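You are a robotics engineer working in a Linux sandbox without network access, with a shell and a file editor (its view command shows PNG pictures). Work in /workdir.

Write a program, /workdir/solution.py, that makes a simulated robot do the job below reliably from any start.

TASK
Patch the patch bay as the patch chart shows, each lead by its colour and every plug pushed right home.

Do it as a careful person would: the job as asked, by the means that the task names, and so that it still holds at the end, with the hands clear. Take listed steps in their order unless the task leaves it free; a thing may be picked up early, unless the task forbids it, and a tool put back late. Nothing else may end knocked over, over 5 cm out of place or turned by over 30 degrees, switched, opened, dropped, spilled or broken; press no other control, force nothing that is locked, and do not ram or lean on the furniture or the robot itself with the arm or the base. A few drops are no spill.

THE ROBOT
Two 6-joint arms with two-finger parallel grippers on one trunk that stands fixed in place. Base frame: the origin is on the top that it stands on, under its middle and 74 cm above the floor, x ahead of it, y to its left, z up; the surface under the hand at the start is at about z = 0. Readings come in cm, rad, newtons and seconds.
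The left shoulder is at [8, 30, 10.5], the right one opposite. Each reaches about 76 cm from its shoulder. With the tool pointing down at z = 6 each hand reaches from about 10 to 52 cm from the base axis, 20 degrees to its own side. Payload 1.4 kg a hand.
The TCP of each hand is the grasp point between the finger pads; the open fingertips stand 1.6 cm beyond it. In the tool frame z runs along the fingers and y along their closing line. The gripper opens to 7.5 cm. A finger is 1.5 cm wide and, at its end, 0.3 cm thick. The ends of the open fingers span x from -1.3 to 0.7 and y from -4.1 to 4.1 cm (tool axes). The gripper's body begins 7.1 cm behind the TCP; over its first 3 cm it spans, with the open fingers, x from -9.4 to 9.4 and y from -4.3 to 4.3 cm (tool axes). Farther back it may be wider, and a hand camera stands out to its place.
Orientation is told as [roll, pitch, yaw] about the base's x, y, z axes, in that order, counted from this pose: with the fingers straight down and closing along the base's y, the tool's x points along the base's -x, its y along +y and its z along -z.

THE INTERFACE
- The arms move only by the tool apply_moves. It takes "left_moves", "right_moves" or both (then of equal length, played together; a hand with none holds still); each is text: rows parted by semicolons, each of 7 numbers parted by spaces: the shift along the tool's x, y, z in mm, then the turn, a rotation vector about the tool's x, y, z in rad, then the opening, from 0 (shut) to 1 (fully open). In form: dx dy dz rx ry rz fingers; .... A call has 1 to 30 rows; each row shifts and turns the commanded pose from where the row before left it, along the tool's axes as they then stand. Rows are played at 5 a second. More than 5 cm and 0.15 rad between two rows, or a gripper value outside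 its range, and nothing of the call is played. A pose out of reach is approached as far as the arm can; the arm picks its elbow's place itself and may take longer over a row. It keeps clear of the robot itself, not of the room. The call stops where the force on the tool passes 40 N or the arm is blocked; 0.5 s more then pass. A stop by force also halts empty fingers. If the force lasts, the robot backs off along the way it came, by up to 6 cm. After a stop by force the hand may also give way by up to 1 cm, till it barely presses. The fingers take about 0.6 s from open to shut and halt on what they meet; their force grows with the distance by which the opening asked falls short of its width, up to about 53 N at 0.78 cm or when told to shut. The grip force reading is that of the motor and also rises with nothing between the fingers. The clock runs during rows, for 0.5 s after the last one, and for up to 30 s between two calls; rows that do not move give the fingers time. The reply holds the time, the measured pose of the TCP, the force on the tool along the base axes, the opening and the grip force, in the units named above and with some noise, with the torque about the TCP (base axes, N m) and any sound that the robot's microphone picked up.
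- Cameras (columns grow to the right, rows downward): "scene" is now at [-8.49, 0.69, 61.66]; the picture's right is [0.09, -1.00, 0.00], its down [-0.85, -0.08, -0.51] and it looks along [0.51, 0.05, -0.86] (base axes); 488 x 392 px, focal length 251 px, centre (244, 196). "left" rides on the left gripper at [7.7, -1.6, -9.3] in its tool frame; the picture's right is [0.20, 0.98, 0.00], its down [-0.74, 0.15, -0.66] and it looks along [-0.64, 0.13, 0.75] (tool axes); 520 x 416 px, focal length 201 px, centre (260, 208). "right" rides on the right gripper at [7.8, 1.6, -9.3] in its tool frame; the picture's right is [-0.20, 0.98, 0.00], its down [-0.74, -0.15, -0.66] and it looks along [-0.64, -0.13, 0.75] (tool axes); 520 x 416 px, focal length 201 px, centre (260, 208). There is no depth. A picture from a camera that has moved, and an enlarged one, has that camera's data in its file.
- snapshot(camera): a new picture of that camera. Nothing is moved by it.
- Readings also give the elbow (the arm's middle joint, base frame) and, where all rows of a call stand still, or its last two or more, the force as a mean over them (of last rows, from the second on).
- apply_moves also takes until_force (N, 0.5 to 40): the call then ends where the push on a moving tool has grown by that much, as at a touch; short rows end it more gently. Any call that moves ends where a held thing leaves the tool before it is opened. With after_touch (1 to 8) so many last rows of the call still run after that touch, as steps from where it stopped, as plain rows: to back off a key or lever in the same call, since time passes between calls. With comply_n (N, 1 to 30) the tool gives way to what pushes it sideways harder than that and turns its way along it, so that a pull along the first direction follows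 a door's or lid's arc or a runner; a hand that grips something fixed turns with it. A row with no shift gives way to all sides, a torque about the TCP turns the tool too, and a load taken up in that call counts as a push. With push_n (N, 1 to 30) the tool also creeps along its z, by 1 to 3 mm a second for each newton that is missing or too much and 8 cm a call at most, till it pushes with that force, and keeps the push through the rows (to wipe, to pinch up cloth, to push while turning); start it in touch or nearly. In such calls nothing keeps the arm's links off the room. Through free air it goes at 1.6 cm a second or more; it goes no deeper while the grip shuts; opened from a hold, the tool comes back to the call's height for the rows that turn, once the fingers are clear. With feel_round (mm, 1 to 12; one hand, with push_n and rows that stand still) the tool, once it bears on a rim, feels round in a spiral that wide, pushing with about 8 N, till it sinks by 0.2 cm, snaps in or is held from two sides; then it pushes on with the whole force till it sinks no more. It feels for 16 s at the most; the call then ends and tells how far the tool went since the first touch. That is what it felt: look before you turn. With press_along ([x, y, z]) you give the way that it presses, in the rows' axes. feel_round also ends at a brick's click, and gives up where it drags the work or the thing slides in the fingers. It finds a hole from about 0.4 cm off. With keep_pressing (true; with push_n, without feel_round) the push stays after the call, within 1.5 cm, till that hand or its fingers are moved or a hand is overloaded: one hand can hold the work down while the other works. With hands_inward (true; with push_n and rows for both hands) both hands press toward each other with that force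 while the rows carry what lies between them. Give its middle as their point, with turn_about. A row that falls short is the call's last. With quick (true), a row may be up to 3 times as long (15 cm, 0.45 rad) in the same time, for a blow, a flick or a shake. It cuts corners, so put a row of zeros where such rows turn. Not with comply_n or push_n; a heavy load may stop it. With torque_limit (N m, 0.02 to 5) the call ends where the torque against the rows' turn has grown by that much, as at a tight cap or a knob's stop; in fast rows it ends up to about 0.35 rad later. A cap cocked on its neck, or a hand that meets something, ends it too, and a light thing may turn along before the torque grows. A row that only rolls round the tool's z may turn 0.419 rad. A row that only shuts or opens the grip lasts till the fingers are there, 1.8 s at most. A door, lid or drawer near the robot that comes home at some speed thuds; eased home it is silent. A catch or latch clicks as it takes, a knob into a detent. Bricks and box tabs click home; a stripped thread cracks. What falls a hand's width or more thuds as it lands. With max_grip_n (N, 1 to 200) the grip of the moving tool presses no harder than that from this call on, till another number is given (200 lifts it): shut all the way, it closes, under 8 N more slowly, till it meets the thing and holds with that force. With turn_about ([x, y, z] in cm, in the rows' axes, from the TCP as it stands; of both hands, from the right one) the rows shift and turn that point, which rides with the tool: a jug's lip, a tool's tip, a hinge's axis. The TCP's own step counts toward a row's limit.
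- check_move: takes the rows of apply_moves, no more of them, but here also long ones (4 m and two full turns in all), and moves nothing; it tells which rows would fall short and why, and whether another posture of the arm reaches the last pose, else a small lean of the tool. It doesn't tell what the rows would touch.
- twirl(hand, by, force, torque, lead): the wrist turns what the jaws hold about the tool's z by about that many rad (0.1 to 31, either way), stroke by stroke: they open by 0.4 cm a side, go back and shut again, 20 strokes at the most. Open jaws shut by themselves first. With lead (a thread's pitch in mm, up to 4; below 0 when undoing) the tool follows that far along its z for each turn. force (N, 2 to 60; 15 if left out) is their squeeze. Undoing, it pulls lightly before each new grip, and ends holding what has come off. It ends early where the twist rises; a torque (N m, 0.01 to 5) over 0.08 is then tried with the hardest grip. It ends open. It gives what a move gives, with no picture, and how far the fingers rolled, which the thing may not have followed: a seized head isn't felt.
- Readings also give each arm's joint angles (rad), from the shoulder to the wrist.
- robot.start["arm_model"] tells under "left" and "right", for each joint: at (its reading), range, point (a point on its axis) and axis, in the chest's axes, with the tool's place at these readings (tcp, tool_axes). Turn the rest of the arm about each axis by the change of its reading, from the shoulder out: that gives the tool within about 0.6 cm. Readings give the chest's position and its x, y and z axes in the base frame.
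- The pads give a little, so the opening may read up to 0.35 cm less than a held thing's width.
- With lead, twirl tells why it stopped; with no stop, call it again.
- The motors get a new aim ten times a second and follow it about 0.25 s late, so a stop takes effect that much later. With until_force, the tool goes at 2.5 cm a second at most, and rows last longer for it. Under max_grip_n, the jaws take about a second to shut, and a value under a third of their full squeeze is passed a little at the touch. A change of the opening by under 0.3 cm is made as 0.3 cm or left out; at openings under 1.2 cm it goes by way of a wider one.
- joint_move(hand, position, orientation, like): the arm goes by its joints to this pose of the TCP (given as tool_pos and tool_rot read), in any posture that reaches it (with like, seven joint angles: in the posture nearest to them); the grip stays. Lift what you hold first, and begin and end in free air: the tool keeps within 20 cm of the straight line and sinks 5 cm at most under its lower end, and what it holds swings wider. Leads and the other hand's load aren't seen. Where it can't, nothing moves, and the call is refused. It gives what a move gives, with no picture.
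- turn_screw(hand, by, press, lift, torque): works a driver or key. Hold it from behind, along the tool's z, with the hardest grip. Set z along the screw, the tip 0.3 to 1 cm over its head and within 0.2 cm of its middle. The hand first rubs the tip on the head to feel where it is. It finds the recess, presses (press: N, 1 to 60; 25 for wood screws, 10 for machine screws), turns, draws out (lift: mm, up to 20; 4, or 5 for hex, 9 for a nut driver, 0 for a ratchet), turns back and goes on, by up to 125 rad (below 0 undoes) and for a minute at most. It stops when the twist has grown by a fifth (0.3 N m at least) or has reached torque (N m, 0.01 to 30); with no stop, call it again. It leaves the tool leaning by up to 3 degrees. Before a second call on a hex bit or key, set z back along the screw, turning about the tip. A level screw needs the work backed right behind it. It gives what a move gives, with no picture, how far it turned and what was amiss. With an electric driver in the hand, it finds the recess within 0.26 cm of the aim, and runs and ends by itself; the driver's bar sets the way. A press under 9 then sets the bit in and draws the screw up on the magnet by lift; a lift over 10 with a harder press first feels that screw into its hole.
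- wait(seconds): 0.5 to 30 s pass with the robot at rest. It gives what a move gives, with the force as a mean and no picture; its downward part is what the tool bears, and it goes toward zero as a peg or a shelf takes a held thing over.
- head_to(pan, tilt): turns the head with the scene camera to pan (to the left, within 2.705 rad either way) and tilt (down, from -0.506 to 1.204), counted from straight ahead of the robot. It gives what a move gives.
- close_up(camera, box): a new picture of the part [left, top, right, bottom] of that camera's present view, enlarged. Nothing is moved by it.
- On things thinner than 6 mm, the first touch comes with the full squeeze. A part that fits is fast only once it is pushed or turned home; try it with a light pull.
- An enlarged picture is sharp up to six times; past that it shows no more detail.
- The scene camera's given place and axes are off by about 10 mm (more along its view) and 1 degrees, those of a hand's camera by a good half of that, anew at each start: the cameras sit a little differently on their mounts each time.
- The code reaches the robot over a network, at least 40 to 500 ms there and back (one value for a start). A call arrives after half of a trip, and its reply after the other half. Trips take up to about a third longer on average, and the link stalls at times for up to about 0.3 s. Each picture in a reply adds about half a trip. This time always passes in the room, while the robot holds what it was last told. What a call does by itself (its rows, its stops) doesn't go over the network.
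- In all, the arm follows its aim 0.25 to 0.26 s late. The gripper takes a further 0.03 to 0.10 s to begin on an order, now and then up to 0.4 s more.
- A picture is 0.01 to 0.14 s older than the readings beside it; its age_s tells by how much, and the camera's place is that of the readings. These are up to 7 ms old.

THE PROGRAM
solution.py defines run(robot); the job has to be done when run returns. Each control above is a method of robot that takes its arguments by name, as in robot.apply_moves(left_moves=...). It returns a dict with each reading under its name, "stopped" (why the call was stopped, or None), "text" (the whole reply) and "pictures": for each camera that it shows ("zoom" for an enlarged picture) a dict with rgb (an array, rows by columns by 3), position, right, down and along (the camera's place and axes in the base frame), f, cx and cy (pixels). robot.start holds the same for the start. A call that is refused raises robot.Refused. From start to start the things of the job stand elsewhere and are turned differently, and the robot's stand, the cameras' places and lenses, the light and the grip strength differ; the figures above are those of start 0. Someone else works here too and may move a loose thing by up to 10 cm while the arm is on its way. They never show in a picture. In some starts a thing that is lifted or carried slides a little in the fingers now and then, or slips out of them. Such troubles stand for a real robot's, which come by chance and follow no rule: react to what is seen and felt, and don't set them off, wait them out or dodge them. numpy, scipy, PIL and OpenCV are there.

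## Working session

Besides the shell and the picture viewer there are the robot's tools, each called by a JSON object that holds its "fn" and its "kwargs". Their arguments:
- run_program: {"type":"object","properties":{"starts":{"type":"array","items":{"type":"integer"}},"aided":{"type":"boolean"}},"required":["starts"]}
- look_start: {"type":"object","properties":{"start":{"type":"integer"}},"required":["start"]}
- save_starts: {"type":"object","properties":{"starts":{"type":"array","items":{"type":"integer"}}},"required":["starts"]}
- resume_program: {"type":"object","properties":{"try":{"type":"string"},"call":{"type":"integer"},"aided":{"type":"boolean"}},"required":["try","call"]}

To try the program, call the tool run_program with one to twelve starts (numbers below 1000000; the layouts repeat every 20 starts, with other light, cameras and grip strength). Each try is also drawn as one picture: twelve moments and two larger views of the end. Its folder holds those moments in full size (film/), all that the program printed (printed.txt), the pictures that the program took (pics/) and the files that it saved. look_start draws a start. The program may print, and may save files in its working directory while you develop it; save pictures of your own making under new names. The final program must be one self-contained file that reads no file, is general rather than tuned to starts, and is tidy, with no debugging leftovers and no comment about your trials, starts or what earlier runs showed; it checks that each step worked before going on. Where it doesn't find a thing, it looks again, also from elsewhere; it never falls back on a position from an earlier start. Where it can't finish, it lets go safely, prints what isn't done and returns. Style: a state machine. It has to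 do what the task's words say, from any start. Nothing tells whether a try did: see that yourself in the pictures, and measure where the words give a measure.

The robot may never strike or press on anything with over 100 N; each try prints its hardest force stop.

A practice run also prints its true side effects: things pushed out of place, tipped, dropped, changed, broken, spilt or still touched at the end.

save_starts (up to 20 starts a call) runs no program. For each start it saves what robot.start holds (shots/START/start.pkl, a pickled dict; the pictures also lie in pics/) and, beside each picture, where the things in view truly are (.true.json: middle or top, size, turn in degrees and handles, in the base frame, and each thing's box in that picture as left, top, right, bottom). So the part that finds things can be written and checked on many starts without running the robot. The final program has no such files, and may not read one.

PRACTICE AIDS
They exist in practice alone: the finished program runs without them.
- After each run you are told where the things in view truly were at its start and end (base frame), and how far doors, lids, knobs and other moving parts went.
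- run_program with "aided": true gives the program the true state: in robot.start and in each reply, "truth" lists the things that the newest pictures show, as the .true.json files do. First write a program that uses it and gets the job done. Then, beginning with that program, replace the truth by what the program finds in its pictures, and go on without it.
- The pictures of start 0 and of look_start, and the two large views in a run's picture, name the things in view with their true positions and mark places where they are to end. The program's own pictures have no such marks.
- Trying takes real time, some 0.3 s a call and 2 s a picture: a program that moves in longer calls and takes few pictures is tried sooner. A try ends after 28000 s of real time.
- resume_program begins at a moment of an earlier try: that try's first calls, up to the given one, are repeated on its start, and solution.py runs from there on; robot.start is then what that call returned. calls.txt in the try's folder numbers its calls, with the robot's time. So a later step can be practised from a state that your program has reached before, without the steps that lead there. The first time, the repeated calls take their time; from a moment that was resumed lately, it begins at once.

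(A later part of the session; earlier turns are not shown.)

```bash
cd /workdir && cat src/a_head.py src/f_arm.py src/x_debug.py t.py
```

```text
"""Patches a patch bay as its chart shows.

One hand, the giver, picks a lying plug by its pin and stands it up. The other, the taker, takes it by
the barrel, finds the jack with its own camera and rocks the plug in under a firm push until it snaps
home. Meanwhile the giver holds the lead's second plug, so that it can't swing out of reach.
Lengths are in cm, in the robot's base frame unless a name says otherwise.
"""
import copy
import enum
import functools
import itertools
from collections import Counter, namedtuple

import cv2
import numpy as np
from scipy.optimize import least_squares
from scipy.spatial.transform import Rotation

UP = np.array([0.0, 0.0, 1.0])

# A plug: a pin, then a barrel. It is told by the barrel's middle and the direction of the pin.
PIN_LENGTH, PIN_RADIUS = 3.0, 0.32
BARREL_HALF, BARREL_RADIUS = 1.6, 0.7
TIP = BARREL_HALF + PIN_LENGTH
# Their profiles, as (place along the axis, radius).
BARREL = [(-BARREL_HALF, 0.54), (0.18 - BARREL_HALF, BARREL_RADIUS), (BARREL_HALF - 0.02, BARREL_RADIUS)]
PIN = [(BARREL_HALF, PIN_RADIUS), (TIP - 0.14, PIN_RADIUS), (TIP, 0.2)]
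Plug = namedtuple('Plug', 'centre axis score')

# The bay, in its own axes: x to the back, y to the left, z up, from the middle of the panel.
PANEL_Z = 5.8
BAY_HALF = np.array([6.7, 13.8])
JACKS = np.array([[[x, 10.0 - 4.0 * column, 0.0] for column in range(6)] for x in (2.5, -2.5)])
Pose = namedtuple('Pose', 'p R')


def unit(v):
    v = np.asarray(v, float)
    return v / np.linalg.norm(v, axis=-1, keepdims=True)


def turn(rotvec):
    return Rotation.from_rotvec(rotvec).as_matrix()


def rotvec(matrix):
    return Rotation.from_matrix(matrix).as_rotvec()


def turn_onto(a, b):
    """The smallest rotation that takes the unit vector a to b."""
    w = np.cross(a, b)
    return turn(w * np.arctan2(np.linalg.norm(w), a @ b) / max(np.linalg.norm(w), 1e-9))


def heading(degrees):
    a = np.radians(degrees)
    return np.stack([np.cos(a), np.sin(a), 0 * a], -1)


def bearing(v):
    return float(np.degrees(np.arctan2(v[1], v[0])))


def about_z(degrees):
    return turn(np.radians(degrees) * UP)


def flat_distance(a, b):
    return float(np.hypot(a[0] - b[0], a[1] - b[1]))


def rear(plug):
    return plug.centre - BARREL_HALF * plug.axis


def ramp(x, low, high):
    return np.clip((x - low) / (high - low), 0, 1)


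# ---------------------------------------------------------------- the arms

FINGERS_DOWN = np.diag([-1.0, 1.0, -1.0])
SHOULDER, SHOULDER_OFFSET = np.array([6.0, 30.0, 10.5]), 2.0
UPPER_ARM, FOREARM, FOREARM_BEND = 26.4, np.hypot(24.5, 6.0), np.arctan2(6.0, 24.5)
WRIST, WRIST_MOTOR = 7.4, 6.8
TCP_FROM_WRIST = np.array([4.395, 0.0, 16.63])
LOWEST = np.array([-2.583, -1.536, 0.035, -1.536, 0.035, -2.059])
HIGHEST = np.array([3.019, 2.059, 3.054, 1.536, 3.107, 2.059])
SLACK = np.array([4.5, 13, 10, 8, 8, 8]) / 1000        # how far friction keeps a joint behind its aim, rad
STIFFNESS = np.array([80, 80, 80, 10, 10, 10])         # N m / rad
STROKE, FINGER_END = 7.5, 1.6


class Setback(Exception):
    """A step didn't work. Its `strikes` tell how little use it is to try again with the plugs held as they are."""

    def __init__(self, message, strikes=1):
        super().__init__(message)
        self.strikes = strikes


def tool_axes(yaw, pitch):
    """Fingers that point along a bearing, `pitch` degrees up from straight down."""
    return about_z(yaw) @ turn([0, -np.radians(pitch), 0]) @ FINGERS_DOWN


def shifted(pose, shift):
    return Pose(pose.p + shift, pose.R)


def placed(plug, pose):
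    """A plug that is told in a pose's axes, in the base frame."""
    return Plug(pose.p + pose.R @ plug.centre, pose.R @ plug.axis, plug.score)


def within(plug, pose):
    return Plug((plug.centre - pose.p) @ pose.R, plug.axis @ pose.R, plug.score)


def between(a, b, share):
    return Pose(a.p + share * (b.p - a.p), a.R @ turn(share * rotvec(a.R.T @ b.R)))


def steps(a, b, length, angle):
    """Poses from a, which is left out, to b, no farther apart than given."""
    count = int(np.ceil(max(np.linalg.norm(b.p - a.p) / length, np.linalg.norm(rotvec(a.R.T @ b.R)) / angle, 1)))
    return [between(a, b, k / count) for k in range(1, count + 1)]


def joints_for(side, pose):
    """Joint angles for a pose of the left (1) or right (-1) tool; those of the stretched arm if it is too far."""
    x, z = pose.R[:, 0], pose.R[:, 2]
    wrist = pose.p - pose.R @ TCP_FROM_WRIST - SHOULDER * [1, side, 1]
    azimuth = np.arctan2(wrist[1], wrist[0])
    out = np.array([np.cos(azimuth), np.sin(azimuth), 0])
    dip = np.arctan2(-z[2], z @ out)
    r, h = wrist @ out - SHOULDER_OFFSET - WRIST * np.cos(dip), wrist[2] + WRIST * np.sin(dip)
    span = np.hypot(r, h)
    rise = np.arctan2(h, r) + np.arccos(min((span ** 2 + UPPER_ARM ** 2 - FOREARM ** 2) / (2 * span * UPPER_ARM), 1))
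    fore = FOREARM_BEND - np.arctan2(h - UPPER_ARM * np.sin(rise), r - UPPER_ARM * np.cos(rise))
    under = -np.sin(dip) * out - np.cos(dip) * UP
    roll = np.arctan2(-pose.R[:, 1] @ under, x @ under)
    swing = np.arcsin(np.clip(z[1] * out[0] - z[0] * out[1], -1, 1))
    return np.array([-side * azimuth, np.pi / 2 - rise, fore + rise, dip - fore, np.pi / 2 + side * swing, -side * roll])


def leeway(q):
    """How far the joints stay from their ends and the elbow from being stretched, in rad."""
    return min((q - LOWEST).min(), (HIGHEST - q).min(), q[2] - FOREARM_BEND - 0.3)


def links(side, q):
    """The places of the elbow, the forearm's end, the wrist and its motor, and the tool's pose, at these joint angles."""
    out = np.array([np.cos(q[0]), -side * np.sin(q[0]), 0])

    def ray(rise):
        return np.cos(rise) * out + np.sin(rise) * UP

    fore = q[1] + q[2] - np.pi / 2
    dip, swing, roll = fore + q[3], side * (q[4] - np.pi / 2), -side * q[5]
    elbow = SHOULDER * [1, side, 1] + SHOULDER_OFFSET * out + UPPER_ARM * ray(np.pi / 2 - q[1])
    end = elbow + FOREARM * ray(FOREARM_BEND - fore)
    wrist = end + WRIST * ray(-dip)
    z = np.cos(swing) * ray(-dip) + np.sin(swing) * np.array([-out[1], out[0], 0])
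    under = ray(-dip - np.pi / 2)
    x = np.cos(roll) * under + np.sin(roll) * np.cross(z, under)
    axes = np.column_stack([x, np.cross(z, x), z])
    return (elbow, end, wrist, wrist - WRIST_MOTOR * under), Pose(wrist + axes @ TCP_FROM_WRIST, axes)


def pose_at(side, q):
    return links(side, np.clip(q, LOWEST + 0.005, HIGHEST - 0.005))[1]


def eased(side, pose):
    """The pose, leaned toward or away from the shoulder as little as it takes to be within reach."""
    level = unit(np.cross(UP, pose.p - SHOULDER * [1, side, 1]))
    leaned = (Pose(pose.p, turn(np.radians(a) * level) @ pose.R) for a in sorted(range(-45, 46, 3), key=abs))
    return next((other for other in leaned if leeway(joints_for(side, other)) > 0.04), pose)


class Link:
    """The robot, its latest readings and the moves of one arm or both."""

    def __init__(self, robot):
        self.robot, self.readings = robot, robot.start
        self.snapped = False   # whether a snap has been heard since this was last cleared

    def play(self, moves, free=True):
        """Sends each arm through its aims, one a row. Unless the way should be free, a stop by force just ends it."""
        moves = {arm: [aim for a, b in zip([arm.aim, *aims], aims) for aim in steps(a, b, 4.8, 0.145)]
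                 for arm, aims in moves.items()}
        count = max(len(aims) for aims in moves.values())
        for first in range(0, count, 30):
            parts = {arm: (aims + aims[-1:] * count)[first:min(first + 30, count)] for arm, aims in moves.items()}
            self.readings = self.robot.apply_moves(**{arm.key: arm.rows(aims) for arm, aims in parts.items()})
            self.snapped |= 'snap' in self.readings['text']
            stop = self.readings['stopped'] or 'out of reach' * ('out of reach' in self.readings['text'])
            for arm, aims in parts.items():
                arm.aim = aims[-1]
                note_move(arm, self.readings)  #DBG
                if stop:
                    arm.aim = arm.pose
            if 'force' in stop and not free:
                return
            if stop:
                raise Setback(f'a move was cut short: {stop}')

    def follow(self, ways, free=True, push=None):
        """Takes each arm's tool through its poses. `push` is a force for it to bear on what it meets."""
        self.play({arm: arm.aims(poses, push) for arm, poses in ways.items()}, free)
        for arm in ways if free else ():
            q = joints_for(arm.side, arm.pose)
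            lag = np.clip(joints_for(arm.side, arm.aim) - q, -1.3 * SLACK, 1.3 * SLACK)
            arm.aim = links(arm.side, q + lag)[1]

    def picture(self, camera, box=None):
        if box is None:
            return self.robot.snapshot(camera=camera)['pictures'][camera]
        return self.robot.close_up(camera=camera, box=box)['pictures']['zoom']


def zoom_box(view, pixels, margin):
    """A box of the picture's shape that holds these pixels, or as many of them as the picture does."""
    low = np.clip(np.min(pixels, axis=0) - margin, 0, view.size)
    high = np.clip(np.max(pixels, axis=0) + margin, 0, view.size)
    half = view.size / 2 * np.clip(np.max((high - low) / view.size), 1 / 6, 1)
    middle = np.clip((low + high) / 2, half, view.size - half)
    return [int(x) for x in (*(middle - half), *(middle + half))]


class Arm:
    """One arm with its camera. Aims lead the wanted poses by the joints' friction and give."""

    def __init__(self, link, hand):
        self.link, self.hand, self.key, self.side = link, hand, f'{hand}_moves', 1 if hand == 'left' else -1
        self.aim, self.opening = self.pose, 1.0
        self.load = None       # the plug in the fingers, in the tool's axes
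        picture = link.readings['pictures'][hand]
        self.tone = white_balance(picture)
        self.lens = View(picture).within(self.pose)
        self.mount = np.zeros(3)

    @property
    def pose(self):
        position, angles = (self.link.readings[f'{self.hand}_tool_{key}'] for key in ('pos', 'rot'))
        return Pose(np.array(position), Rotation.from_euler('xyz', angles).as_matrix() @ FINGERS_DOWN)

    @property
    def gap(self):
        return self.link.readings[f'{self.hand}_finger_gap']

    def look(self, points=None, margin=0.0):
        """A view in the tool's axes; enlarged around these points of it, with a margin in cm, if any."""
        box = None
        if points is not None:
            points = np.atleast_2d(points) - self.mount
            scale = self.lens.f / np.linalg.norm(points[0] - self.lens.eye)
            box = zoom_box(self.lens, self.lens.project(points), margin * scale)
        view = View(self.link.picture(self.hand, box), self.tone)
        view.eye, view.axes = self.lens.eye + self.mount, self.lens.axes
        return view

    def rows(self, aims):
        """The text that takes the commanded pose through these aims."""
        rows = ([*10 * (b.p - a.p) @ a.R, *rotvec(a.R.T @ b.R), self.opening] for a, b in zip([self.aim, *aims], aims))
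        return ';'.join(' '.join(f'{x:.5f}' for x in row) for row in rows)

    def reaches(self, poses):
        """Whether the robot lets the tool go through these poses."""
        some = poses[::-1][::-(-len(poses) // 30)][::-1]
        return 'every row is in reach' in self.link.robot.check_move(**{self.key: self.rows(some)})['text']

    def aims(self, poses, push):
        """What to ask of the arm for the tool to go through these poses."""
        path = np.array([joints_for(self.side, pose) for pose in (self.pose, *poses)])
        aims = []
        for k in range(1, len(path)):
            lead = SLACK * np.tanh((path[min(k + 2, len(path) - 1)] - path[max(k - 3, 0)]) / 0.002)
            if push is not None:
                lead = self.give(path[k], push)
            aims.append(pose_at(self.side, path[k] + lead))
        return aims + aims[-1:]

    def follow(self, poses, free=True, push=None):
        self.link.follow({self: poses}, free, push)

    def give(self, q, force):
        """How far each joint gives way under a force at the TCP."""
        here = links(self.side, q)[1].p
        levers = np.array([links(self.side, q + step)[1].p - here for step in 1e-5 * np.eye(6)]) / 1e-3
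        return levers @ force / STIFFNESS

    def glide(self, pose, step=1.5, free=True):
        """A straight move at `step` cm a row."""
        self.follow(steps(self.pose, pose, step, 0.06 * step), free=free)

    def swing_to(self, pose):
        """Goes to a pose in any posture that reaches it."""
        angles = Rotation.from_matrix(pose.R @ FINGERS_DOWN).as_euler('xyz')
        self.link.readings = self.link.robot.joint_move(hand=self.hand, position=list(pose.p), orientation=list(angles))
        self.aim = self.pose

    def relax(self):
        """Takes off any push."""
        self.link.play({self: steps(self.aim, self.pose, 2.0, 0.08)}, free=False)

    def grip(self, gap):
        self.opening = min(gap / STROKE, 1.0)
        self.link.play({self: [self.aim] * 2}, free=False)




import os, pickle
np.set_printoptions(precision=2, suppress=True, linewidth=250)
_LOG = None
_N = [0]
def _fmt(x):
    if isinstance(x, (float, np.floating)): return '%.2f' % x
    if isinstance(x, (tuple, list)): return '(' + ' '.join(_fmt(y) for y in x) + ')'
    return str(x)
def note(*a):
    global _LOG
    if _LOG is None: _LOG = open('log.txt', 'w')
    _LOG.write(' '.join(_fmt(x) for x in a) + '\n'); _LOG.flush()
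def note_move(arm, r):
    ex = [l[:160] for l in r['text'].split('\n') if not l.startswith(('clock', 'left_', 'right_', 'chest', 'head', 'left joints', 'right joints'))]
    note('  mv', '%.1f' % r['clock'], arm.hand[0], arm.pose.p, 'lag', arm.aim.p - arm.pose.p, 'F', np.round(r[arm.hand + '_force']).astype(int), 'gap', arm.gap, *ex)
def mark(view, tag, plugs=(), panel=None, mouth=None, points=(), whole=False, **extra):
    im = np.clip(view.rgb[:, :, ::-1] * 1.35, 0, 255).astype(np.uint8).copy(); col = (255, 255, 0)
    ip = lambda p: tuple(int(np.clip(round(x * 16), -1e6, 1e6)) for x in p)
    for p in plugs:
        for pr in (BARREL, PIN):
            c, _ = outline(view, pr, p.centre, p.axis); cv2.polylines(im, [np.round(c * 16).astype(np.int32)], True, col, 1, cv2.LINE_AA, 4)
    if panel is not None:
        for j in JACKS.reshape(-1, 3):
            c = view.project(panel.p + (j + 0.33 * heading(np.arange(0, 360, 30))) @ panel.R.T)
            cv2.polylines(im, [np.round(np.clip(c, -9999, 9999) * 16).astype(np.int32)], True, (255, 0, 255), 1, cv2.LINE_AA, 4)
    for p in points: cv2.circle(im, ip(p), 40, col, 1, cv2.LINE_AA, 4)
    _N[0] += 1
    plain = lambda x: [plain(y) for y in x] if isinstance(x, (list, tuple)) else x
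    pickle.dump(dict(rgb=view.rgb.astype(np.uint8), position=view.eye, right=view.axes[0], down=view.axes[1], along=view.axes[2], f=view.f, cx=view.middle[0] + 0.5, cy=view.middle[1] + 0.5,
                     tone=log_colours(view.rgb[:9, :9])[2, 2] - view.logs[2, 2], plugs=plain(plugs), panel=plain(panel), **{k: plain(v) for k, v in extra.items()}), open('m%03d_%s.pkl' % (_N[0], tag), 'wb'))
    cv2.imwrite('m%03d_%s.jpg' % (_N[0], tag), im, [cv2.IMWRITE_JPEG_QUALITY, 88]); note('  pic', _N[0], tag)
_survey=Patcher.survey
def _s(self):
    if len(self.room.seated)>=10 and not self.proud: return _survey(self)
    if sum(self.setbacks.values())>=LIMIT or self.link.readings['clock']>CLOCK:
        for arm in self.arms.values(): self.park(arm)
        return State.DONE
    return _survey(self)
Patcher.survey=_s
_recover=Patcher.recover
def _r(self):
    if sum(self.setbacks.values())>=LIMIT or self.link.readings['clock']>CLOCK: return State.DONE
    return _recover(self)
Patcher.recover=_r
LIMIT,CLOCK=14,1800
print=lambda *a:None
```

```bash
cd /workdir && cat src/g_plan.py
```

```text
# ---------------------------------------------------------------- planning

PIN_GAP, BARREL_GAP, TIGHT_GAP, LOOKING_GAP, WIDE_GAP, LETTING_GAP = 2.2, 2.8, 2.0, 3.5, 5.0, 2.5
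PIN_GRIP = TIP - 0.45                  # where along a plug the TCP stands to take its pin
HOLD = np.array([0.2, 0.0, 0.7])       # the barrel's middle in the hand that plugs it in
HOLD_ANGLE = 30                        # between that hand's fingers and the plug, in degrees
CABLE = 32.0                           # how far a plug has to go to draw all of its lead along
HELD = Plug(HOLD, np.array([np.sin(np.radians(HOLD_ANGLE)), 0, np.cos(np.radians(HOLD_ANGLE))]), 1.0)
BOARD_HALF = 19.5                      # half the width of the chart's board
TETHER = 21.0                          # how far a plug can be taken from its lead's other one
TAUT = 27.0                            # how far it can be before the lead is strained
HANG_Z = 33.0                          # the height from which a lead hangs free
DRAG = 28.0                            # how far its upper plug is then taken aside on the way down
SPAN = 18.0                            # how far behind that the lower one comes to lie
# How far from there it may land, as (along the lead, across it, turned by), and how much each case counts.
SCATTER, SCATTER_WEIGHTS = np.array([(0, 0, 0), (-2, 5, 20), (-2, -5, -20), (5, 0, 0)]), np.array([0.35, 0.25, 0.25, 0.15])
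ARCH = 10.0                            # how high over the panel a patched lead stands
WHIMS = 5000                           # the most choices that one decision has
# Balls that the robot keeps its hands out of: the arms' feet and the mast.
TRUNK = np.array([(2.9, y, 3.7, 9.8) for y in (30, -30)] + [(0, 0, z, 4.5) for z in range(4, 45, 4)])
Grasp = namedtuple('Grasp', 'cost side pose gap')
Meeting = namedtuple('Meeting', 'give yaw')


@functools.lru_cache(maxsize=None)
def finger_balls(gap):
    """Balls (x, y, z, radius) that fill the two fingers, in the tool's axes."""
    balls = []
    for depth in (0.2, 1.0, 2.0, 3.2, 4.5, 6.0, 7.5):
        radius = min(0.15 + 0.12 * depth, 1.0)
        for x in np.linspace(radius - 0.5 - 0.87 * depth, 0.7 - radius, 2 + int(0.6 * depth)):
            balls += [(x, y * (gap / 2 + radius), FINGER_END - depth, radius) for y in (-1, 1)]
    return np.array(balls)


@functools.lru_cache(maxsize=None)
def body_balls(side):
    """The same for the gripper's rail, its motor and its camera."""
    rail = [(x, y, -8.4, 1.3) for x in (-8.1, -5, -2, 1) for y in (-4.3, -1.5, 1.5, 4.3)]
    return np.array(rail + [(-4.4, 0, -12.5, 4.0), (5, -side, -11.5, 1.2), (8.6, -1.7 * side, -10.3, 2.4)])


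def plug_balls(plug):
    places = [(TIP - 0.3, PIN_RADIUS), (3.0, PIN_RADIUS), (2.0, PIN_RADIUS)]
    places += [(along, BARREL_RADIUS) for along in (1.0, 0.0, -1.0)]
    return np.array([(*(plug.centre + along * plug.axis), radius) for along, radius in places])


def moved_balls(balls, pose):
    return np.column_stack([pose.p + balls[:, :3] @ pose.R.T, balls[:, 3]])


def lowest(balls):
    return (balls[:, 2] - balls[:, 3]).min()


def apart(balls, others):
    return (np.linalg.norm(balls[:, None, :3] - others[:, :3], axis=-1) - balls[:, 3:] - others[:, 3]).min()


def rod(a, b):
    return np.column_stack([np.linspace(a, b, 10), np.full(10, 4.0)])


class Figure:
    """Balls that fill an arm whose tool is at a pose."""

    def __init__(self, side, pose, gap, held=None):
        joints = links(side, joints_for(side, pose))[0]
        ends, shoulder = finger_balls(round(gap, 1)), SHOULDER * [1, side, 1]
        self.ends = moved_balls(ends if held is None else np.vstack([ends, plug_balls(held)]), pose)
        self.body = np.vstack([moved_balls(body_balls(side), pose), np.column_stack([joints, (6.0, 4.8, 3.5, 3.0)])])
        self.upper_arm = rod(shoulder + SHOULDER_OFFSET * unit((joints[1] - shoulder) * [1, 1, 0]), joints[0])
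        self.whole = np.vstack([self.ends, self.body, self.upper_arm, rod(*joints[:2])])
        # The robot guards its own limbs against a coarser shape of the hand.
        self.guard = moved_balls(np.array([(7.8, -2.1 * side, -11.2, 2.3), (-3.0, 0, -5.3, 7.4)]), pose)

    def apart(self, other):
        return apart(self.whole, other.whole) - 2.0


class Room:
    """What the hands have to keep clear of."""

    def __init__(self, arms):
        self.arms = arms
        self.bay = self.board = Pose(np.array([200.0, 0, 0]), np.eye(3))
        self.edges = []        # of the table, where the walls are
        self.seated = {}       # colour by jack, as (row, column)
        self.loose = []        # (colour, plug)
        self.whims = np.zeros(WHIMS)

    def vary(self, setbacks):
        """Draws small costs for the choices to come, so that what has failed isn't repeated exactly."""
        self.whims = np.random.default_rng(int(2 * setbacks)).normal(0, min(0.2 * setbacks, 0.45), WHIMS)

    def mouth(self, jack):
        return self.bay.p + self.bay.R @ JACKS[jack]

    def from_bay(self, points):
        beyond = np.abs((points - self.bay.p) @ self.bay.R)[..., :2] - BAY_HALF
        beyond = np.concatenate([beyond, points[..., 2:] - PANEL_Z - 0.1], axis=-1)
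        return np.linalg.norm(np.maximum(beyond, 0), axis=-1) + np.minimum(beyond.max(axis=-1), 0)

    def catch(self, plug):
        """Where a lead that runs straight back from this plug meets the bay, and how far it is under it."""
        line = plug.centre * [1, 1, 0] - np.arange(2, 17.5, 0.5)[:, None] * heading(bearing(plug.axis))
        distances = self.from_bay(line + UP)
        return line[np.argmax(distances <= max(distances.min(), 0))], 0.5 * np.sum(distances < 0.5)

    def space(self, balls):
        """The least distance of these balls from the bay, its plugs, the chart's board and the walls."""
        points = balls[:, :3]
        distances = [self.from_bay(points)] + [np.sign(a) * (a + b * points[:, 0] - points[:, 1]) for a, b in self.edges]
        behind, along, _ = ((points - self.board.p) @ self.board.R).T
        distances.append(np.maximum(-behind, np.abs(along) - BOARD_HALF))
        for jack in self.seated:
            away = points - self.mouth(jack)
            away[:, 2] -= np.clip(away[:, 2], 0, 3.2)
            distances.append(np.linalg.norm(away, axis=1) - BARREL_RADIUS)
        return (np.min(distances, axis=0) - balls[:, 3]).min()

    def clearance(self, side, pose, gap, held=None, floor=-9.0, alone=False):
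        """How near the arm comes to anything; fingers and a held plug may go down to `floor`.

        `alone` leaves out the other arm, which will be elsewhere by then.
        """
        arm = Figure(side, pose, gap, held)
        return min(apart(arm.guard, np.vstack([arm.upper_arm, TRUNK])), self.space(arm.ends), lowest(arm.ends) - floor,
                   self.space(arm.body) - 0.4, lowest(arm.body) - 2.0,
                   np.inf if alone else arm.apart(self.figure(-side)))

    def in_arches(self, side, pose):
        """How deep a hand is in the space over the bay that the patched leads arch through."""
        balls = moved_balls(np.vstack([finger_balls(LETTING_GAP), body_balls(side)]), pose)
        return max((balls[:, 3] - self.from_bay(balls[:, :3] - ARCH * UP)).max(), 0) if self.seated else 0

    def figure(self, side):
        arm = self.arms[side]
        return Figure(side, arm.pose, arm.gap, arm.load)

    def awkwardness(self, spots, others):
        """A cost for plugs to lie at these spots: near the bay, the mast, a shoulder or other plugs, or far out."""
        costs = np.maximum(7 - self.from_bay(spots), 0) + 0.2 * np.maximum(np.abs(spots[:, 1]) - 18, 0)
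        costs += np.maximum(13 - np.hypot(spots[:, 0], spots[:, 1]), 0) + np.maximum(8 - spots[:, 0], 0)
        costs += np.maximum(21 - np.hypot(spots[:, 0] - SHOULDER[0], np.abs(spots[:, 1]) - SHOULDER[1]), 0)
        for other in others:
            costs += np.maximum(6 - np.linalg.norm(spots - other.centre - other.axis, axis=1), 0)
        return costs

    def others(self, plug):
        """The loose plugs but that one."""
        return [other for _, other in self.loose if np.linalg.norm(other.centre - plug.centre) > 1.2]

    def crowding(self, pose, gap, others):
        """How near the fingers come to other plugs."""
        return min((apart(moved_balls(finger_balls(round(gap, 1)), pose), plug_balls(other)) for other in others), default=np.inf)


def arc(side, a, b, step=3.0):
    """Poses from a, which is left out, to b, along which all joints turn evenly."""
    qa, qb = joints_for(side, a), joints_for(side, b)
    count = int(np.ceil(max(np.abs(qb - qa).max() / 0.11, np.linalg.norm(b.p - a.p) / step,
                            np.linalg.norm(rotvec(a.R.T @ b.R)) / 0.11, 1)))
    return [links(side, qa + k / count * (qb - qa))[1] for k in range(1, count)] + [b]


def sweep(side, a, b, step=3.0):
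    """Poses along the line from a to b that turn the tool the way its joints can go."""
    curved = arc(side, a, b, step)
    straight = [eased(side, Pose(a.p + k / len(curved) * (b.p - a.p), pose.R)) for k, pose in enumerate(curved[:-1], 1)]
    return [pose if leeway(joints_for(side, pose)) > 0 else other for pose, other in zip(straight, curved)] + [b]


def ways_between(side, start, goal):
    """Ways that go up, across and down, from the lowest up; then ones that swing wide, in ever larger detours."""
    for crossing, level in itertools.product((sweep, arc), (0, 7, 9, 11, 13, 15.5, 18, 21, 25)):
        if not 0 < level < min(start.p[2], goal.p[2]):
            up, down = (eased(side, shifted(pose, UP * (level - pose.p[2]))) if level > pose.p[2] else pose
                        for pose in (start, goal))
            yield sweep(side, start, up) * (up is not start), crossing(side, up, down), sweep(side, down, goal) * (down is not goal)
    middle, random = (joints_for(side, start) + joints_for(side, goal)) / 2, np.random.default_rng(0)
    for spread in np.linspace(0.1, 0.6, 80):
        via = pose_at(side, middle + spread * random.normal(size=6))
        if leeway(joints_for(side, via)) > 0.04:
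            yield [], arc(side, start, via) + arc(side, via, goal), []


def routes(room, arm, start, goal, alone=False):
    """Ways to a pose: the clear ones, then the nearly clear ones. An empty hand also shuns the patched leads."""
    def clearance(pose):
        return room.clearance(arm.side, pose, max(arm.gap, arm.opening * STROKE), arm.load, 1.0, alone)

    def brushing(poses):
        return max(room.in_arches(arm.side, pose) for pose in poses) if arm.load is None else 0

    wanted, allowed, tight = min(1.5, clearance(start) - 0.2, clearance(goal) - 0.2), brushing([start, goal]) + 1, []
    for up, across, down in ways_between(arm.side, start, goal):
        poses = up + across + down
        least, excess = min(clearance(pose) for pose in poses), max(brushing(poses) - allowed, 0)
        if least >= wanted and clearance(across[len(across) // 2]) >= min(1.5, wanted + 1) and not excess:
            yield poses
        elif least > min(wanted - 0.8, 0.3):
            tight.append((0.02 * len(poses) + 0.2 * excess - min(least, 1.5), poses))
    yield from (poses for _, poses in sorted(tight, key=lambda way: way[0]))


def route(room, arm, start, goal, alone=False, allowed=lambda way: True):
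    """The first of those ways that is allowed."""
    ways = []
    for way in itertools.islice(routes(room, arm, start, goal, alone), 12):
        if allowed(way):
            return way
        ways.append(way)
    if not ways:
        raise Setback(f'there is no clear way for the {arm.hand} arm')
    return ways[0]


def in_step(ways):
    """Ways for both hands, one of them held back so that they stay apart and don't strain the lead between them."""
    ways = {arm: [arm.pose, *poses] for arm, poses in ways.items()}
    figures = [[Figure(arm.side, pose, 1.3, arm.load) for pose in poses] for arm, poses in ways.items()]
    rears = [[rear(placed(arm.load, pose)) for pose in poses] for arm, poses in ways.items()]
    counts = np.array([len(poses) for poses in ways.values()])

    def beats(delay):
        delays = np.maximum([delay, -delay], 0)
        return np.clip(np.arange(1, (counts + delays).max())[:, None] - delays, 0, counts - 1)

    def merit(delay):
        return min(min(figures[0][i].apart(figures[1][j]), TAUT - np.linalg.norm(rears[0][i] - rears[1][j]), 3)
                   for i, j in beats(delay)) - 0.02 * abs(delay)

    best = beats(max(range(1 - counts[0], counts[1]), key=merit))
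    return {arm: [poses[k] for k in order] for (arm, poses), order in zip(ways.items(), best.T)}


def parked(side):
    """Where an arm is out of the scene camera's way. Its elbow then stands out behind, so it mustn't swing."""
    return Pose(np.array([26.0, 30.0 * side, 32.0]), tool_axes(0, 65))


def ready(side):
    """Where an arm goes into and out of its parked pose."""
    return Pose(np.array([29.0, 28.0 * side, 20.0]), tool_axes(0, 20))


def across_plug(plug, along, ahead, pitch, roll):
    """The tool's pose with the fingertips just past a lying plug's axis, `along` cm from the barrel's middle.

    The camera is on the pin's side if `ahead` is 1, and on the cable's side if it is -1.
    """
    x = ahead * plug.axis
    z = unit(x * x[2] - UP)
    axes = turn(np.radians(roll) * x) @ np.column_stack([x, np.cross(z, x), z]) @ turn([0, -np.radians(pitch), 0])
    pose = Pose(plug.centre + along * plug.axis - 0.9 * axes[:, 2], axes)
    return shifted(pose, UP * max(-0.1 - lowest(moved_balls(finger_balls(0.6), pose)), 0))


def best_grasp(room, plug, sides, by_pin, least=0.2):
    """The best way to take a lying plug by its pin, or else by its barrel; None if there is none."""
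    if by_pin:
        ways = itertools.product([PIN_GAP], [PIN_GRIP], [1], (0, 6, -6, -12), (0, 10, -10, 20, -20))
    else:
        ways = itertools.product((BARREL_GAP, TIGHT_GAP), [0.3], (1, -1), range(-30, 31, 15), (0, 17, -17))
    others, found = room.others(plug), []
    for whim, (gap, *way) in zip(room.whims, ways):
        pose = across_plug(plug, *way)
        above = shifted(pose, -2.5 * pose.R[:, 2])
        for side in sides:
            free = min(leeway(joints_for(side, pose)), leeway(joints_for(side, above)))
            if free < 0.04:
                continue
            clear = min(room.clearance(side, pose, gap), room.clearance(side, above, gap) + 0.4, room.crowding(pose, gap, others) + 0.5)
            # The fingertips may graze the bay's wall to get in behind a barrel.
            if not by_pin and room.from_bay(pose.p) < 3:
                clear += 0.8
            if clear > least:
                cost = (0.03 * (abs(way[2]) + abs(way[3])) + 0.4 * (gap == TIGHT_GAP) - 4 * min(free, 0.25)
                        - 1.5 * min(clear, 1.6) + 0.02 * flat_distance(pose.p, SHOULDER * [1, side, 1]) + 0.5 * whim)
                found.append(Grasp(cost, side, pose, gap))
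    return min(found, key=lambda grasp: grasp.cost, default=None)


def way_out(room, side, start, held, catch):
    """Poses that draw all of a lead out from where it is caught under the bay.

    The pull is steep: that takes the bay's weight off the cable, where a flat one would drag the bay along.
    """
    plug, best = placed(held, start), (-np.inf, [start])
    for whim, (swing, rise) in zip(room.whims, itertools.product(range(-75, 76, 15), (0.8, 1.2, 1.8, 2.6))):
        way = heading(bearing(plug.axis) + swing)
        outward = room.from_bay(catch + 5 * way + UP) - room.from_bay(catch + UP)
        path, end = [start], catch + (CABLE + 4) * unit(way + rise * UP)
        for pose in steps(start, shifted(start, end - plug.centre), 1.8, 1):
            pose = eased(side, Pose(pose.p, about_z(np.clip(swing, -5 * len(path), 5 * len(path))) @ start.R))
            if (leeway(joints_for(side, pose)) < 0.04 or pose.p[0] < 8
                    or room.clearance(side, pose, 1.3, held) < min(0.4 * len(path), 1.5)):
                break
            path.append(pose)
        merit = np.linalg.norm(path[-1].p - catch) - 0.02 * abs(swing) - abs(rise - 1.5) + 0.8 * outward + 3 * whim
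        best = max(best, (merit, path), key=lambda item: item[0])
    return best[1]


def resting_pose(room, side, pose, held, pickers, anchor, reach):
    """Where a hand can lay its plug down so that one of the pickers can take its pin; None if nowhere."""
    now = placed(held, pose)
    others = room.others(now)
    spots = np.mgrid[16:42:2.0, -36:37:2.0, 0.7:1].reshape(3, -1).T
    costs = 0.1 * np.linalg.norm(spots - now.centre, axis=1) + room.awkwardness(spots, others) + room.whims[:len(spots)]
    costs += 0.8 * np.maximum(np.linalg.norm((spots - anchor)[:, :2], axis=1) - reach, 0)
    turns = sorted(range(-170, 180, 20), key=abs)
    ways = sorted((cost + 0.008 * abs(a), k, a) for k, cost in enumerate(costs) if cost < costs.min() + 6 for a in turns)
    slope = np.degrees(np.arctan2(held.axis[2], abs(held.axis[0]))) * np.sign(held.axis[0])
    for _, k, angle in ways[:3000]:
        lying = Plug(spots[k], heading(bearing(now.axis) + angle), 1.0)
        pick = across_plug(lying, PIN_GRIP, 1, 0, 0)
        if not any(leeway(joints_for(s, pick)) > 0.2 and room.clearance(s, pick, PIN_GAP, alone=True) > 3 for s in pickers):
            continue
        for pitch in sorted(range(-30, 31, 10), key=lambda a: abs(a + slope))[:3]:
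            axes = tool_axes(bearing(-np.sign(held.axis[0]) * lying.axis), pitch)
            lay = Pose(lying.centre - axes @ held.centre, axes)
            lay = shifted(lay, UP * (0.25 - lowest(moved_balls(np.vstack([finger_balls(1.3), plug_balls(held)]), lay))))
            if (min(leeway(joints_for(side, shifted(lay, UP * z))) for z in (0, 2.5)) > 0.06
                    and room.clearance(side, lay, BARREL_GAP, held) > 1 and room.crowding(lay, BARREL_GAP, others) > 0.5):
                return lay
    return None


def barrel_hold(plug, yaw, angle=HOLD_ANGLE):
    """The pose in which a hand that comes along a bearing holds an upright plug for plugging it in."""
    level = unit(heading(yaw) - plug.axis * (heading(yaw) @ plug.axis))
    cos, sin = np.cos(np.radians(angle)), np.sin(np.radians(angle))
    x, z = sin * plug.axis - cos * level, cos * plug.axis + sin * level
    axes = np.column_stack([x, np.cross(z, x), z])
    return Pose(plug.centre - axes @ HOLD, axes)


def stand_off(hold, distance):
    """A pose from which the open fingers come sideways onto an upright barrel."""
    return shifted(hold, distance * hold.R @ unit([0.77, 0, -0.64]))


def backed_off(pose):
    return shifted(pose, pose.R @ [1.0, 0, -7.0])


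def meeting(room, side, held, end, tethered):
    """Where a hand that holds a pin offers the plug, and along which bearing the other hand comes.

    The cable, whose other plug is at `end`, should neither be slack enough to loop round nor lean toward the taker.
    """
    lean = np.degrees(np.arctan2(held.axis[2], held.axis[0]))
    places = itertools.product(range(14, 31, 2), range(-15, 16, 3), (12, 13.5, 15, 17, 19), (0, -12, 12), (85, 70, 55))
    ways = []
    for whim, (x, y, z, swing, across) in zip(room.whims, places):
        place, yaw = np.array([x, y, z], float), swing + across * side
        distance = flat_distance(place, end)
        cost = (0.3 * z + 0.06 * abs(x - 21) + 0.04 * abs(swing) + 0.015 * (85 - across) + whim
                + 1.8 * max(0.42 - heading(yaw) @ heading(bearing(end - place)), 0))
        if tethered:
            cost += 0.5 * max(distance - TETHER + 3, 0) + 0.1 * max(TETHER - 6 - distance, 0) + 0.02 * abs(y)
        else:
            cost += 0.15 * max(SPAN - distance, 0) + 0.03 * abs(y - 6 * side) + 0.2 * max(9 - room.from_bay(place * [1, 1, 0]), 0)
        ways.append((cost, place, swing, yaw))
    for _, place, swing, yaw in sorted(ways, key=lambda way: way[0]):
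        give = Pose(place, tool_axes(swing - 90 * side, 75 - lean))
        hold = barrel_hold(placed(held, give), yaw)
        poses = [(side, give), (side, backed_off(give)), (-side, hold), (-side, stand_off(hold, 5))]
        if all(leeway(joints_for(s, pose)) > 0.15 and room.clearance(s, pose, LOOKING_GAP, alone=True) > 1.8 for s, pose in poses):
            return Meeting(give, yaw)
    raise Setback('there is no room to hand the plug over')


def laying_stops(room, arm, spot, away, pickers):
    """Poses in which a hand hangs its lead `away` from a spot, has let it down, and has dragged it there; and their cost."""
    def fits(pose, least=1.8):
        return leeway(joints_for(arm.side, pose)) > 0.05 * least and room.clearance(arm.side, pose, 1.3, arm.load) > least

    def poses(place, yaws, pitches):
        turns = (tool_axes(-arm.side * yaw, pitch) for pitch in pitches for yaw in yaws)
        return filter(fits, (Pose(place - axes @ HOLD, axes) for axes in turns))

    def cost(end):
        """A cable that leans toward its loose plug lets that lie flat; but the other hand needs room there."""
        figure = Figure(arm.side, end, 1.3, arm.load)
        return placed(arm.load, end).axis @ away + 0.4 * max(2.5 - min(figure.apart(picker) for picker in pickers), 0)

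    for hang in itertools.islice(poses(spot * [1, 1, 0] + DRAG * away + HANG_Z * UP, (70, 85, 55), (50, 60)), 1):
        lows = list(poses(spot + 0.45 * DRAG * away, (30, 55, 80), (15, 30)))
        for end in sorted(poses(spot, (15, 40, 65, 90), (0, 15, 30, 45)), key=cost)[:2] if lows else ():
            low = min(lows, key=lambda pose: sum(np.sum(rotvec(pose.R.T @ other.R) ** 2) for other in (hang, end)))
            if all(fits(pose, 0.8) for a, b in ((hang, low), (low, end)) for pose in sweep(arm.side, a, b)[::-2]):
                return cost(end), (hang, low, end)
    return np.inf, None


def drawing_way(room, arm, others, last):
    """Where a hand goes to lay its lead out for the other hand, and the axes of the laid lead.

    `last` is how the loose plug lay in those axes the last time, if at all: a lead keeps its bend.
    """
    side, grid = arm.side, np.mgrid[12:33:2.0, -27:28:3.0, 45:136:15].reshape(3, -1).T
    spots, aways = grid * [1, 1, 0] + BARREL_RADIUS * UP, heading(-side * grid[:, 2])
    hoisted = np.linspace(arm.pose.p * [1, 1, 0] + UP, spots + DRAG * aways, 8)
    dragged = room.from_bay(np.linspace(hoisted[-1], spots, 12)).min(axis=0)
    landings = SCATTER + (SPAN, 0, 0) if last is None else 0.5 * SCATTER + (*last.centre[:2], bearing(last.axis))
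    ends = [spots + along * aways + across * np.cross(UP, aways) for along, across, _ in landings]
    costs = (SCATTER_WEIGHTS @ [room.awkwardness(places, others) for places in ends] + 0.1 * np.maximum(12 - room.from_bay(ends[0]), 0)
             + 0.5 * np.maximum(4.5 - np.minimum(room.from_bay(hoisted[2:]).min(axis=0), dragged), 0) + 0.01 * np.abs(grid[:, 2] - 90)
             + 0.03 * np.linalg.norm(hoisted[-1] - hoisted[0], axis=1) + room.whims[:len(spots)])
    best = (np.inf,)
    for k in [k for k in np.argsort(costs) if dragged[k] > 1.5 and flat_distance(ends[0][k], SHOULDER * [1, -side, 1]) < 48]:
        if costs[k] > best[0]:
            break
        picks = [across_plug(Plug(places[k], about_z(swing) @ aways[k], 0.0), PIN_GRIP, 1, 0, 0) for places, swing in zip(ends, landings[:, 2])]
        eases = np.array([min(12 * leeway(joints_for(-side, pick)), room.clearance(-side, pick, PIN_GAP, alone=True)) for pick in picks])
        costs[k] += (6 if last is None else 12) * SCATTER_WEIGHTS @ ramp(eases, 1.2, -1.2)
        if costs[k] < best[0] and eases[0] > -0.6:
            cost, stops = laying_stops(room, arm, spots[k] + 6.4 * UP, aways[k], [Figure(-side, pick, PIN_GAP) for pick in picks])
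            best = min(best, (costs[k] + cost, stops, Pose(spots[k], about_z(bearing(aways[k])))), key=lambda way: way[0])
    return best[1:]


def waiting_pose(room, arm, poses):
    """Where a hand waits with a lead's second pin while the other takes the first plug to these poses."""
    other = room.arms[-arm.side]
    figures = [Figure(other.side, pose, LETTING_GAP, other.load) for pose in poses]
    rears = np.array([rear(placed(other.load, pose)) for pose in poses])
    ways = [(0.0, arm.pose)]
    for angle, distance, z, pitch in itertools.product(range(75, 181, 15), range(14, 31, 2), (12, 15, 18), (0, 25, 50)):
        place = rears[-1] * [1, 1, 0] + distance * heading(arm.side * angle) + z * UP
        ways.append((0.015 * abs(angle - 120) + 0.01 * abs(pitch - 25) + 0.1 * abs(z - 13),
                     Pose(place, tool_axes(arm.side * (angle - 180), pitch))))
    spans = [np.linalg.norm(rear(placed(arm.load, pose)) - rears, axis=1).max() for _, pose in ways]
    for k in np.argsort([cost + 0.25 * abs(span - TETHER + 2) for (cost, _), span in zip(ways, spans)]):
        pose = ways[k][1]
        if (spans[k] < TETHER + 2 and leeway(joints_for(arm.side, pose)) > 0.1
                and room.clearance(arm.side, pose, PIN_GAP, arm.load, 6.0, alone=True) > 2
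                and all(figure.apart(Figure(arm.side, pose, PIN_GAP, arm.load)) > 3 for figure in figures)):
            return pose
    raise Setback('there is no room for both hands')


def over_jack(panel, jack, held, yaw, height):
    """The tool's pose that has the held plug square to the panel, its tip at a height over a jack."""
    level = unit(UP - held.axis * held.axis[2])
    across = heading(yaw) @ panel.R.T
    axes = (np.column_stack([-panel.R[:, 2], across, np.cross(across, panel.R[:, 2])])
            @ np.array([held.axis, level, np.cross(held.axis, level)]))
    return Pose(panel.p + panel.R @ (JACKS[jack] + height * UP) - axes @ (held.centre + TIP * held.axis), axes)


def plugging_way(room, arm, jack, held=HELD):
    """How well a hand reaches and sees a jack, and the bearing, counted on the bay, along which it does."""
    mouth = room.mouth(jack)
    empty = np.array([room.mouth(other) for other in np.ndindex(2, 6) if other not in room.seated])

    def merit(yaw):
        home, over, high = (over_jack(room.bay, jack, held, yaw, height) for height in (-PIN_LENGTH, 0.7, 4.0))
        free = min(leeway(joints_for(arm.side, pose)) for pose in (home, high))
        view = arm.lens.placed(over)
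        sight = np.linspace(mouth, view.eye, 12)[2:8]
        unhidden = min((flat_distance(point, room.mouth(other)) for point in sight for other in room.seated), default=2.0)
        return (10 * min(free, 0.35) - 10 * (free < 0.04) + 2 * min(room.clearance(arm.side, home, LETTING_GAP, alone=True), 1.2)
                + 0.25 * min(view.shows(empty, 20).sum(), 7) + 1.5 * min(unhidden, 1.6) - 0.01 * abs(yaw + 15 * arm.side)
                + 0.7 * room.whims[yaw])

    return max((merit(yaw), yaw) for yaw in range(-55, 56, 5))
```

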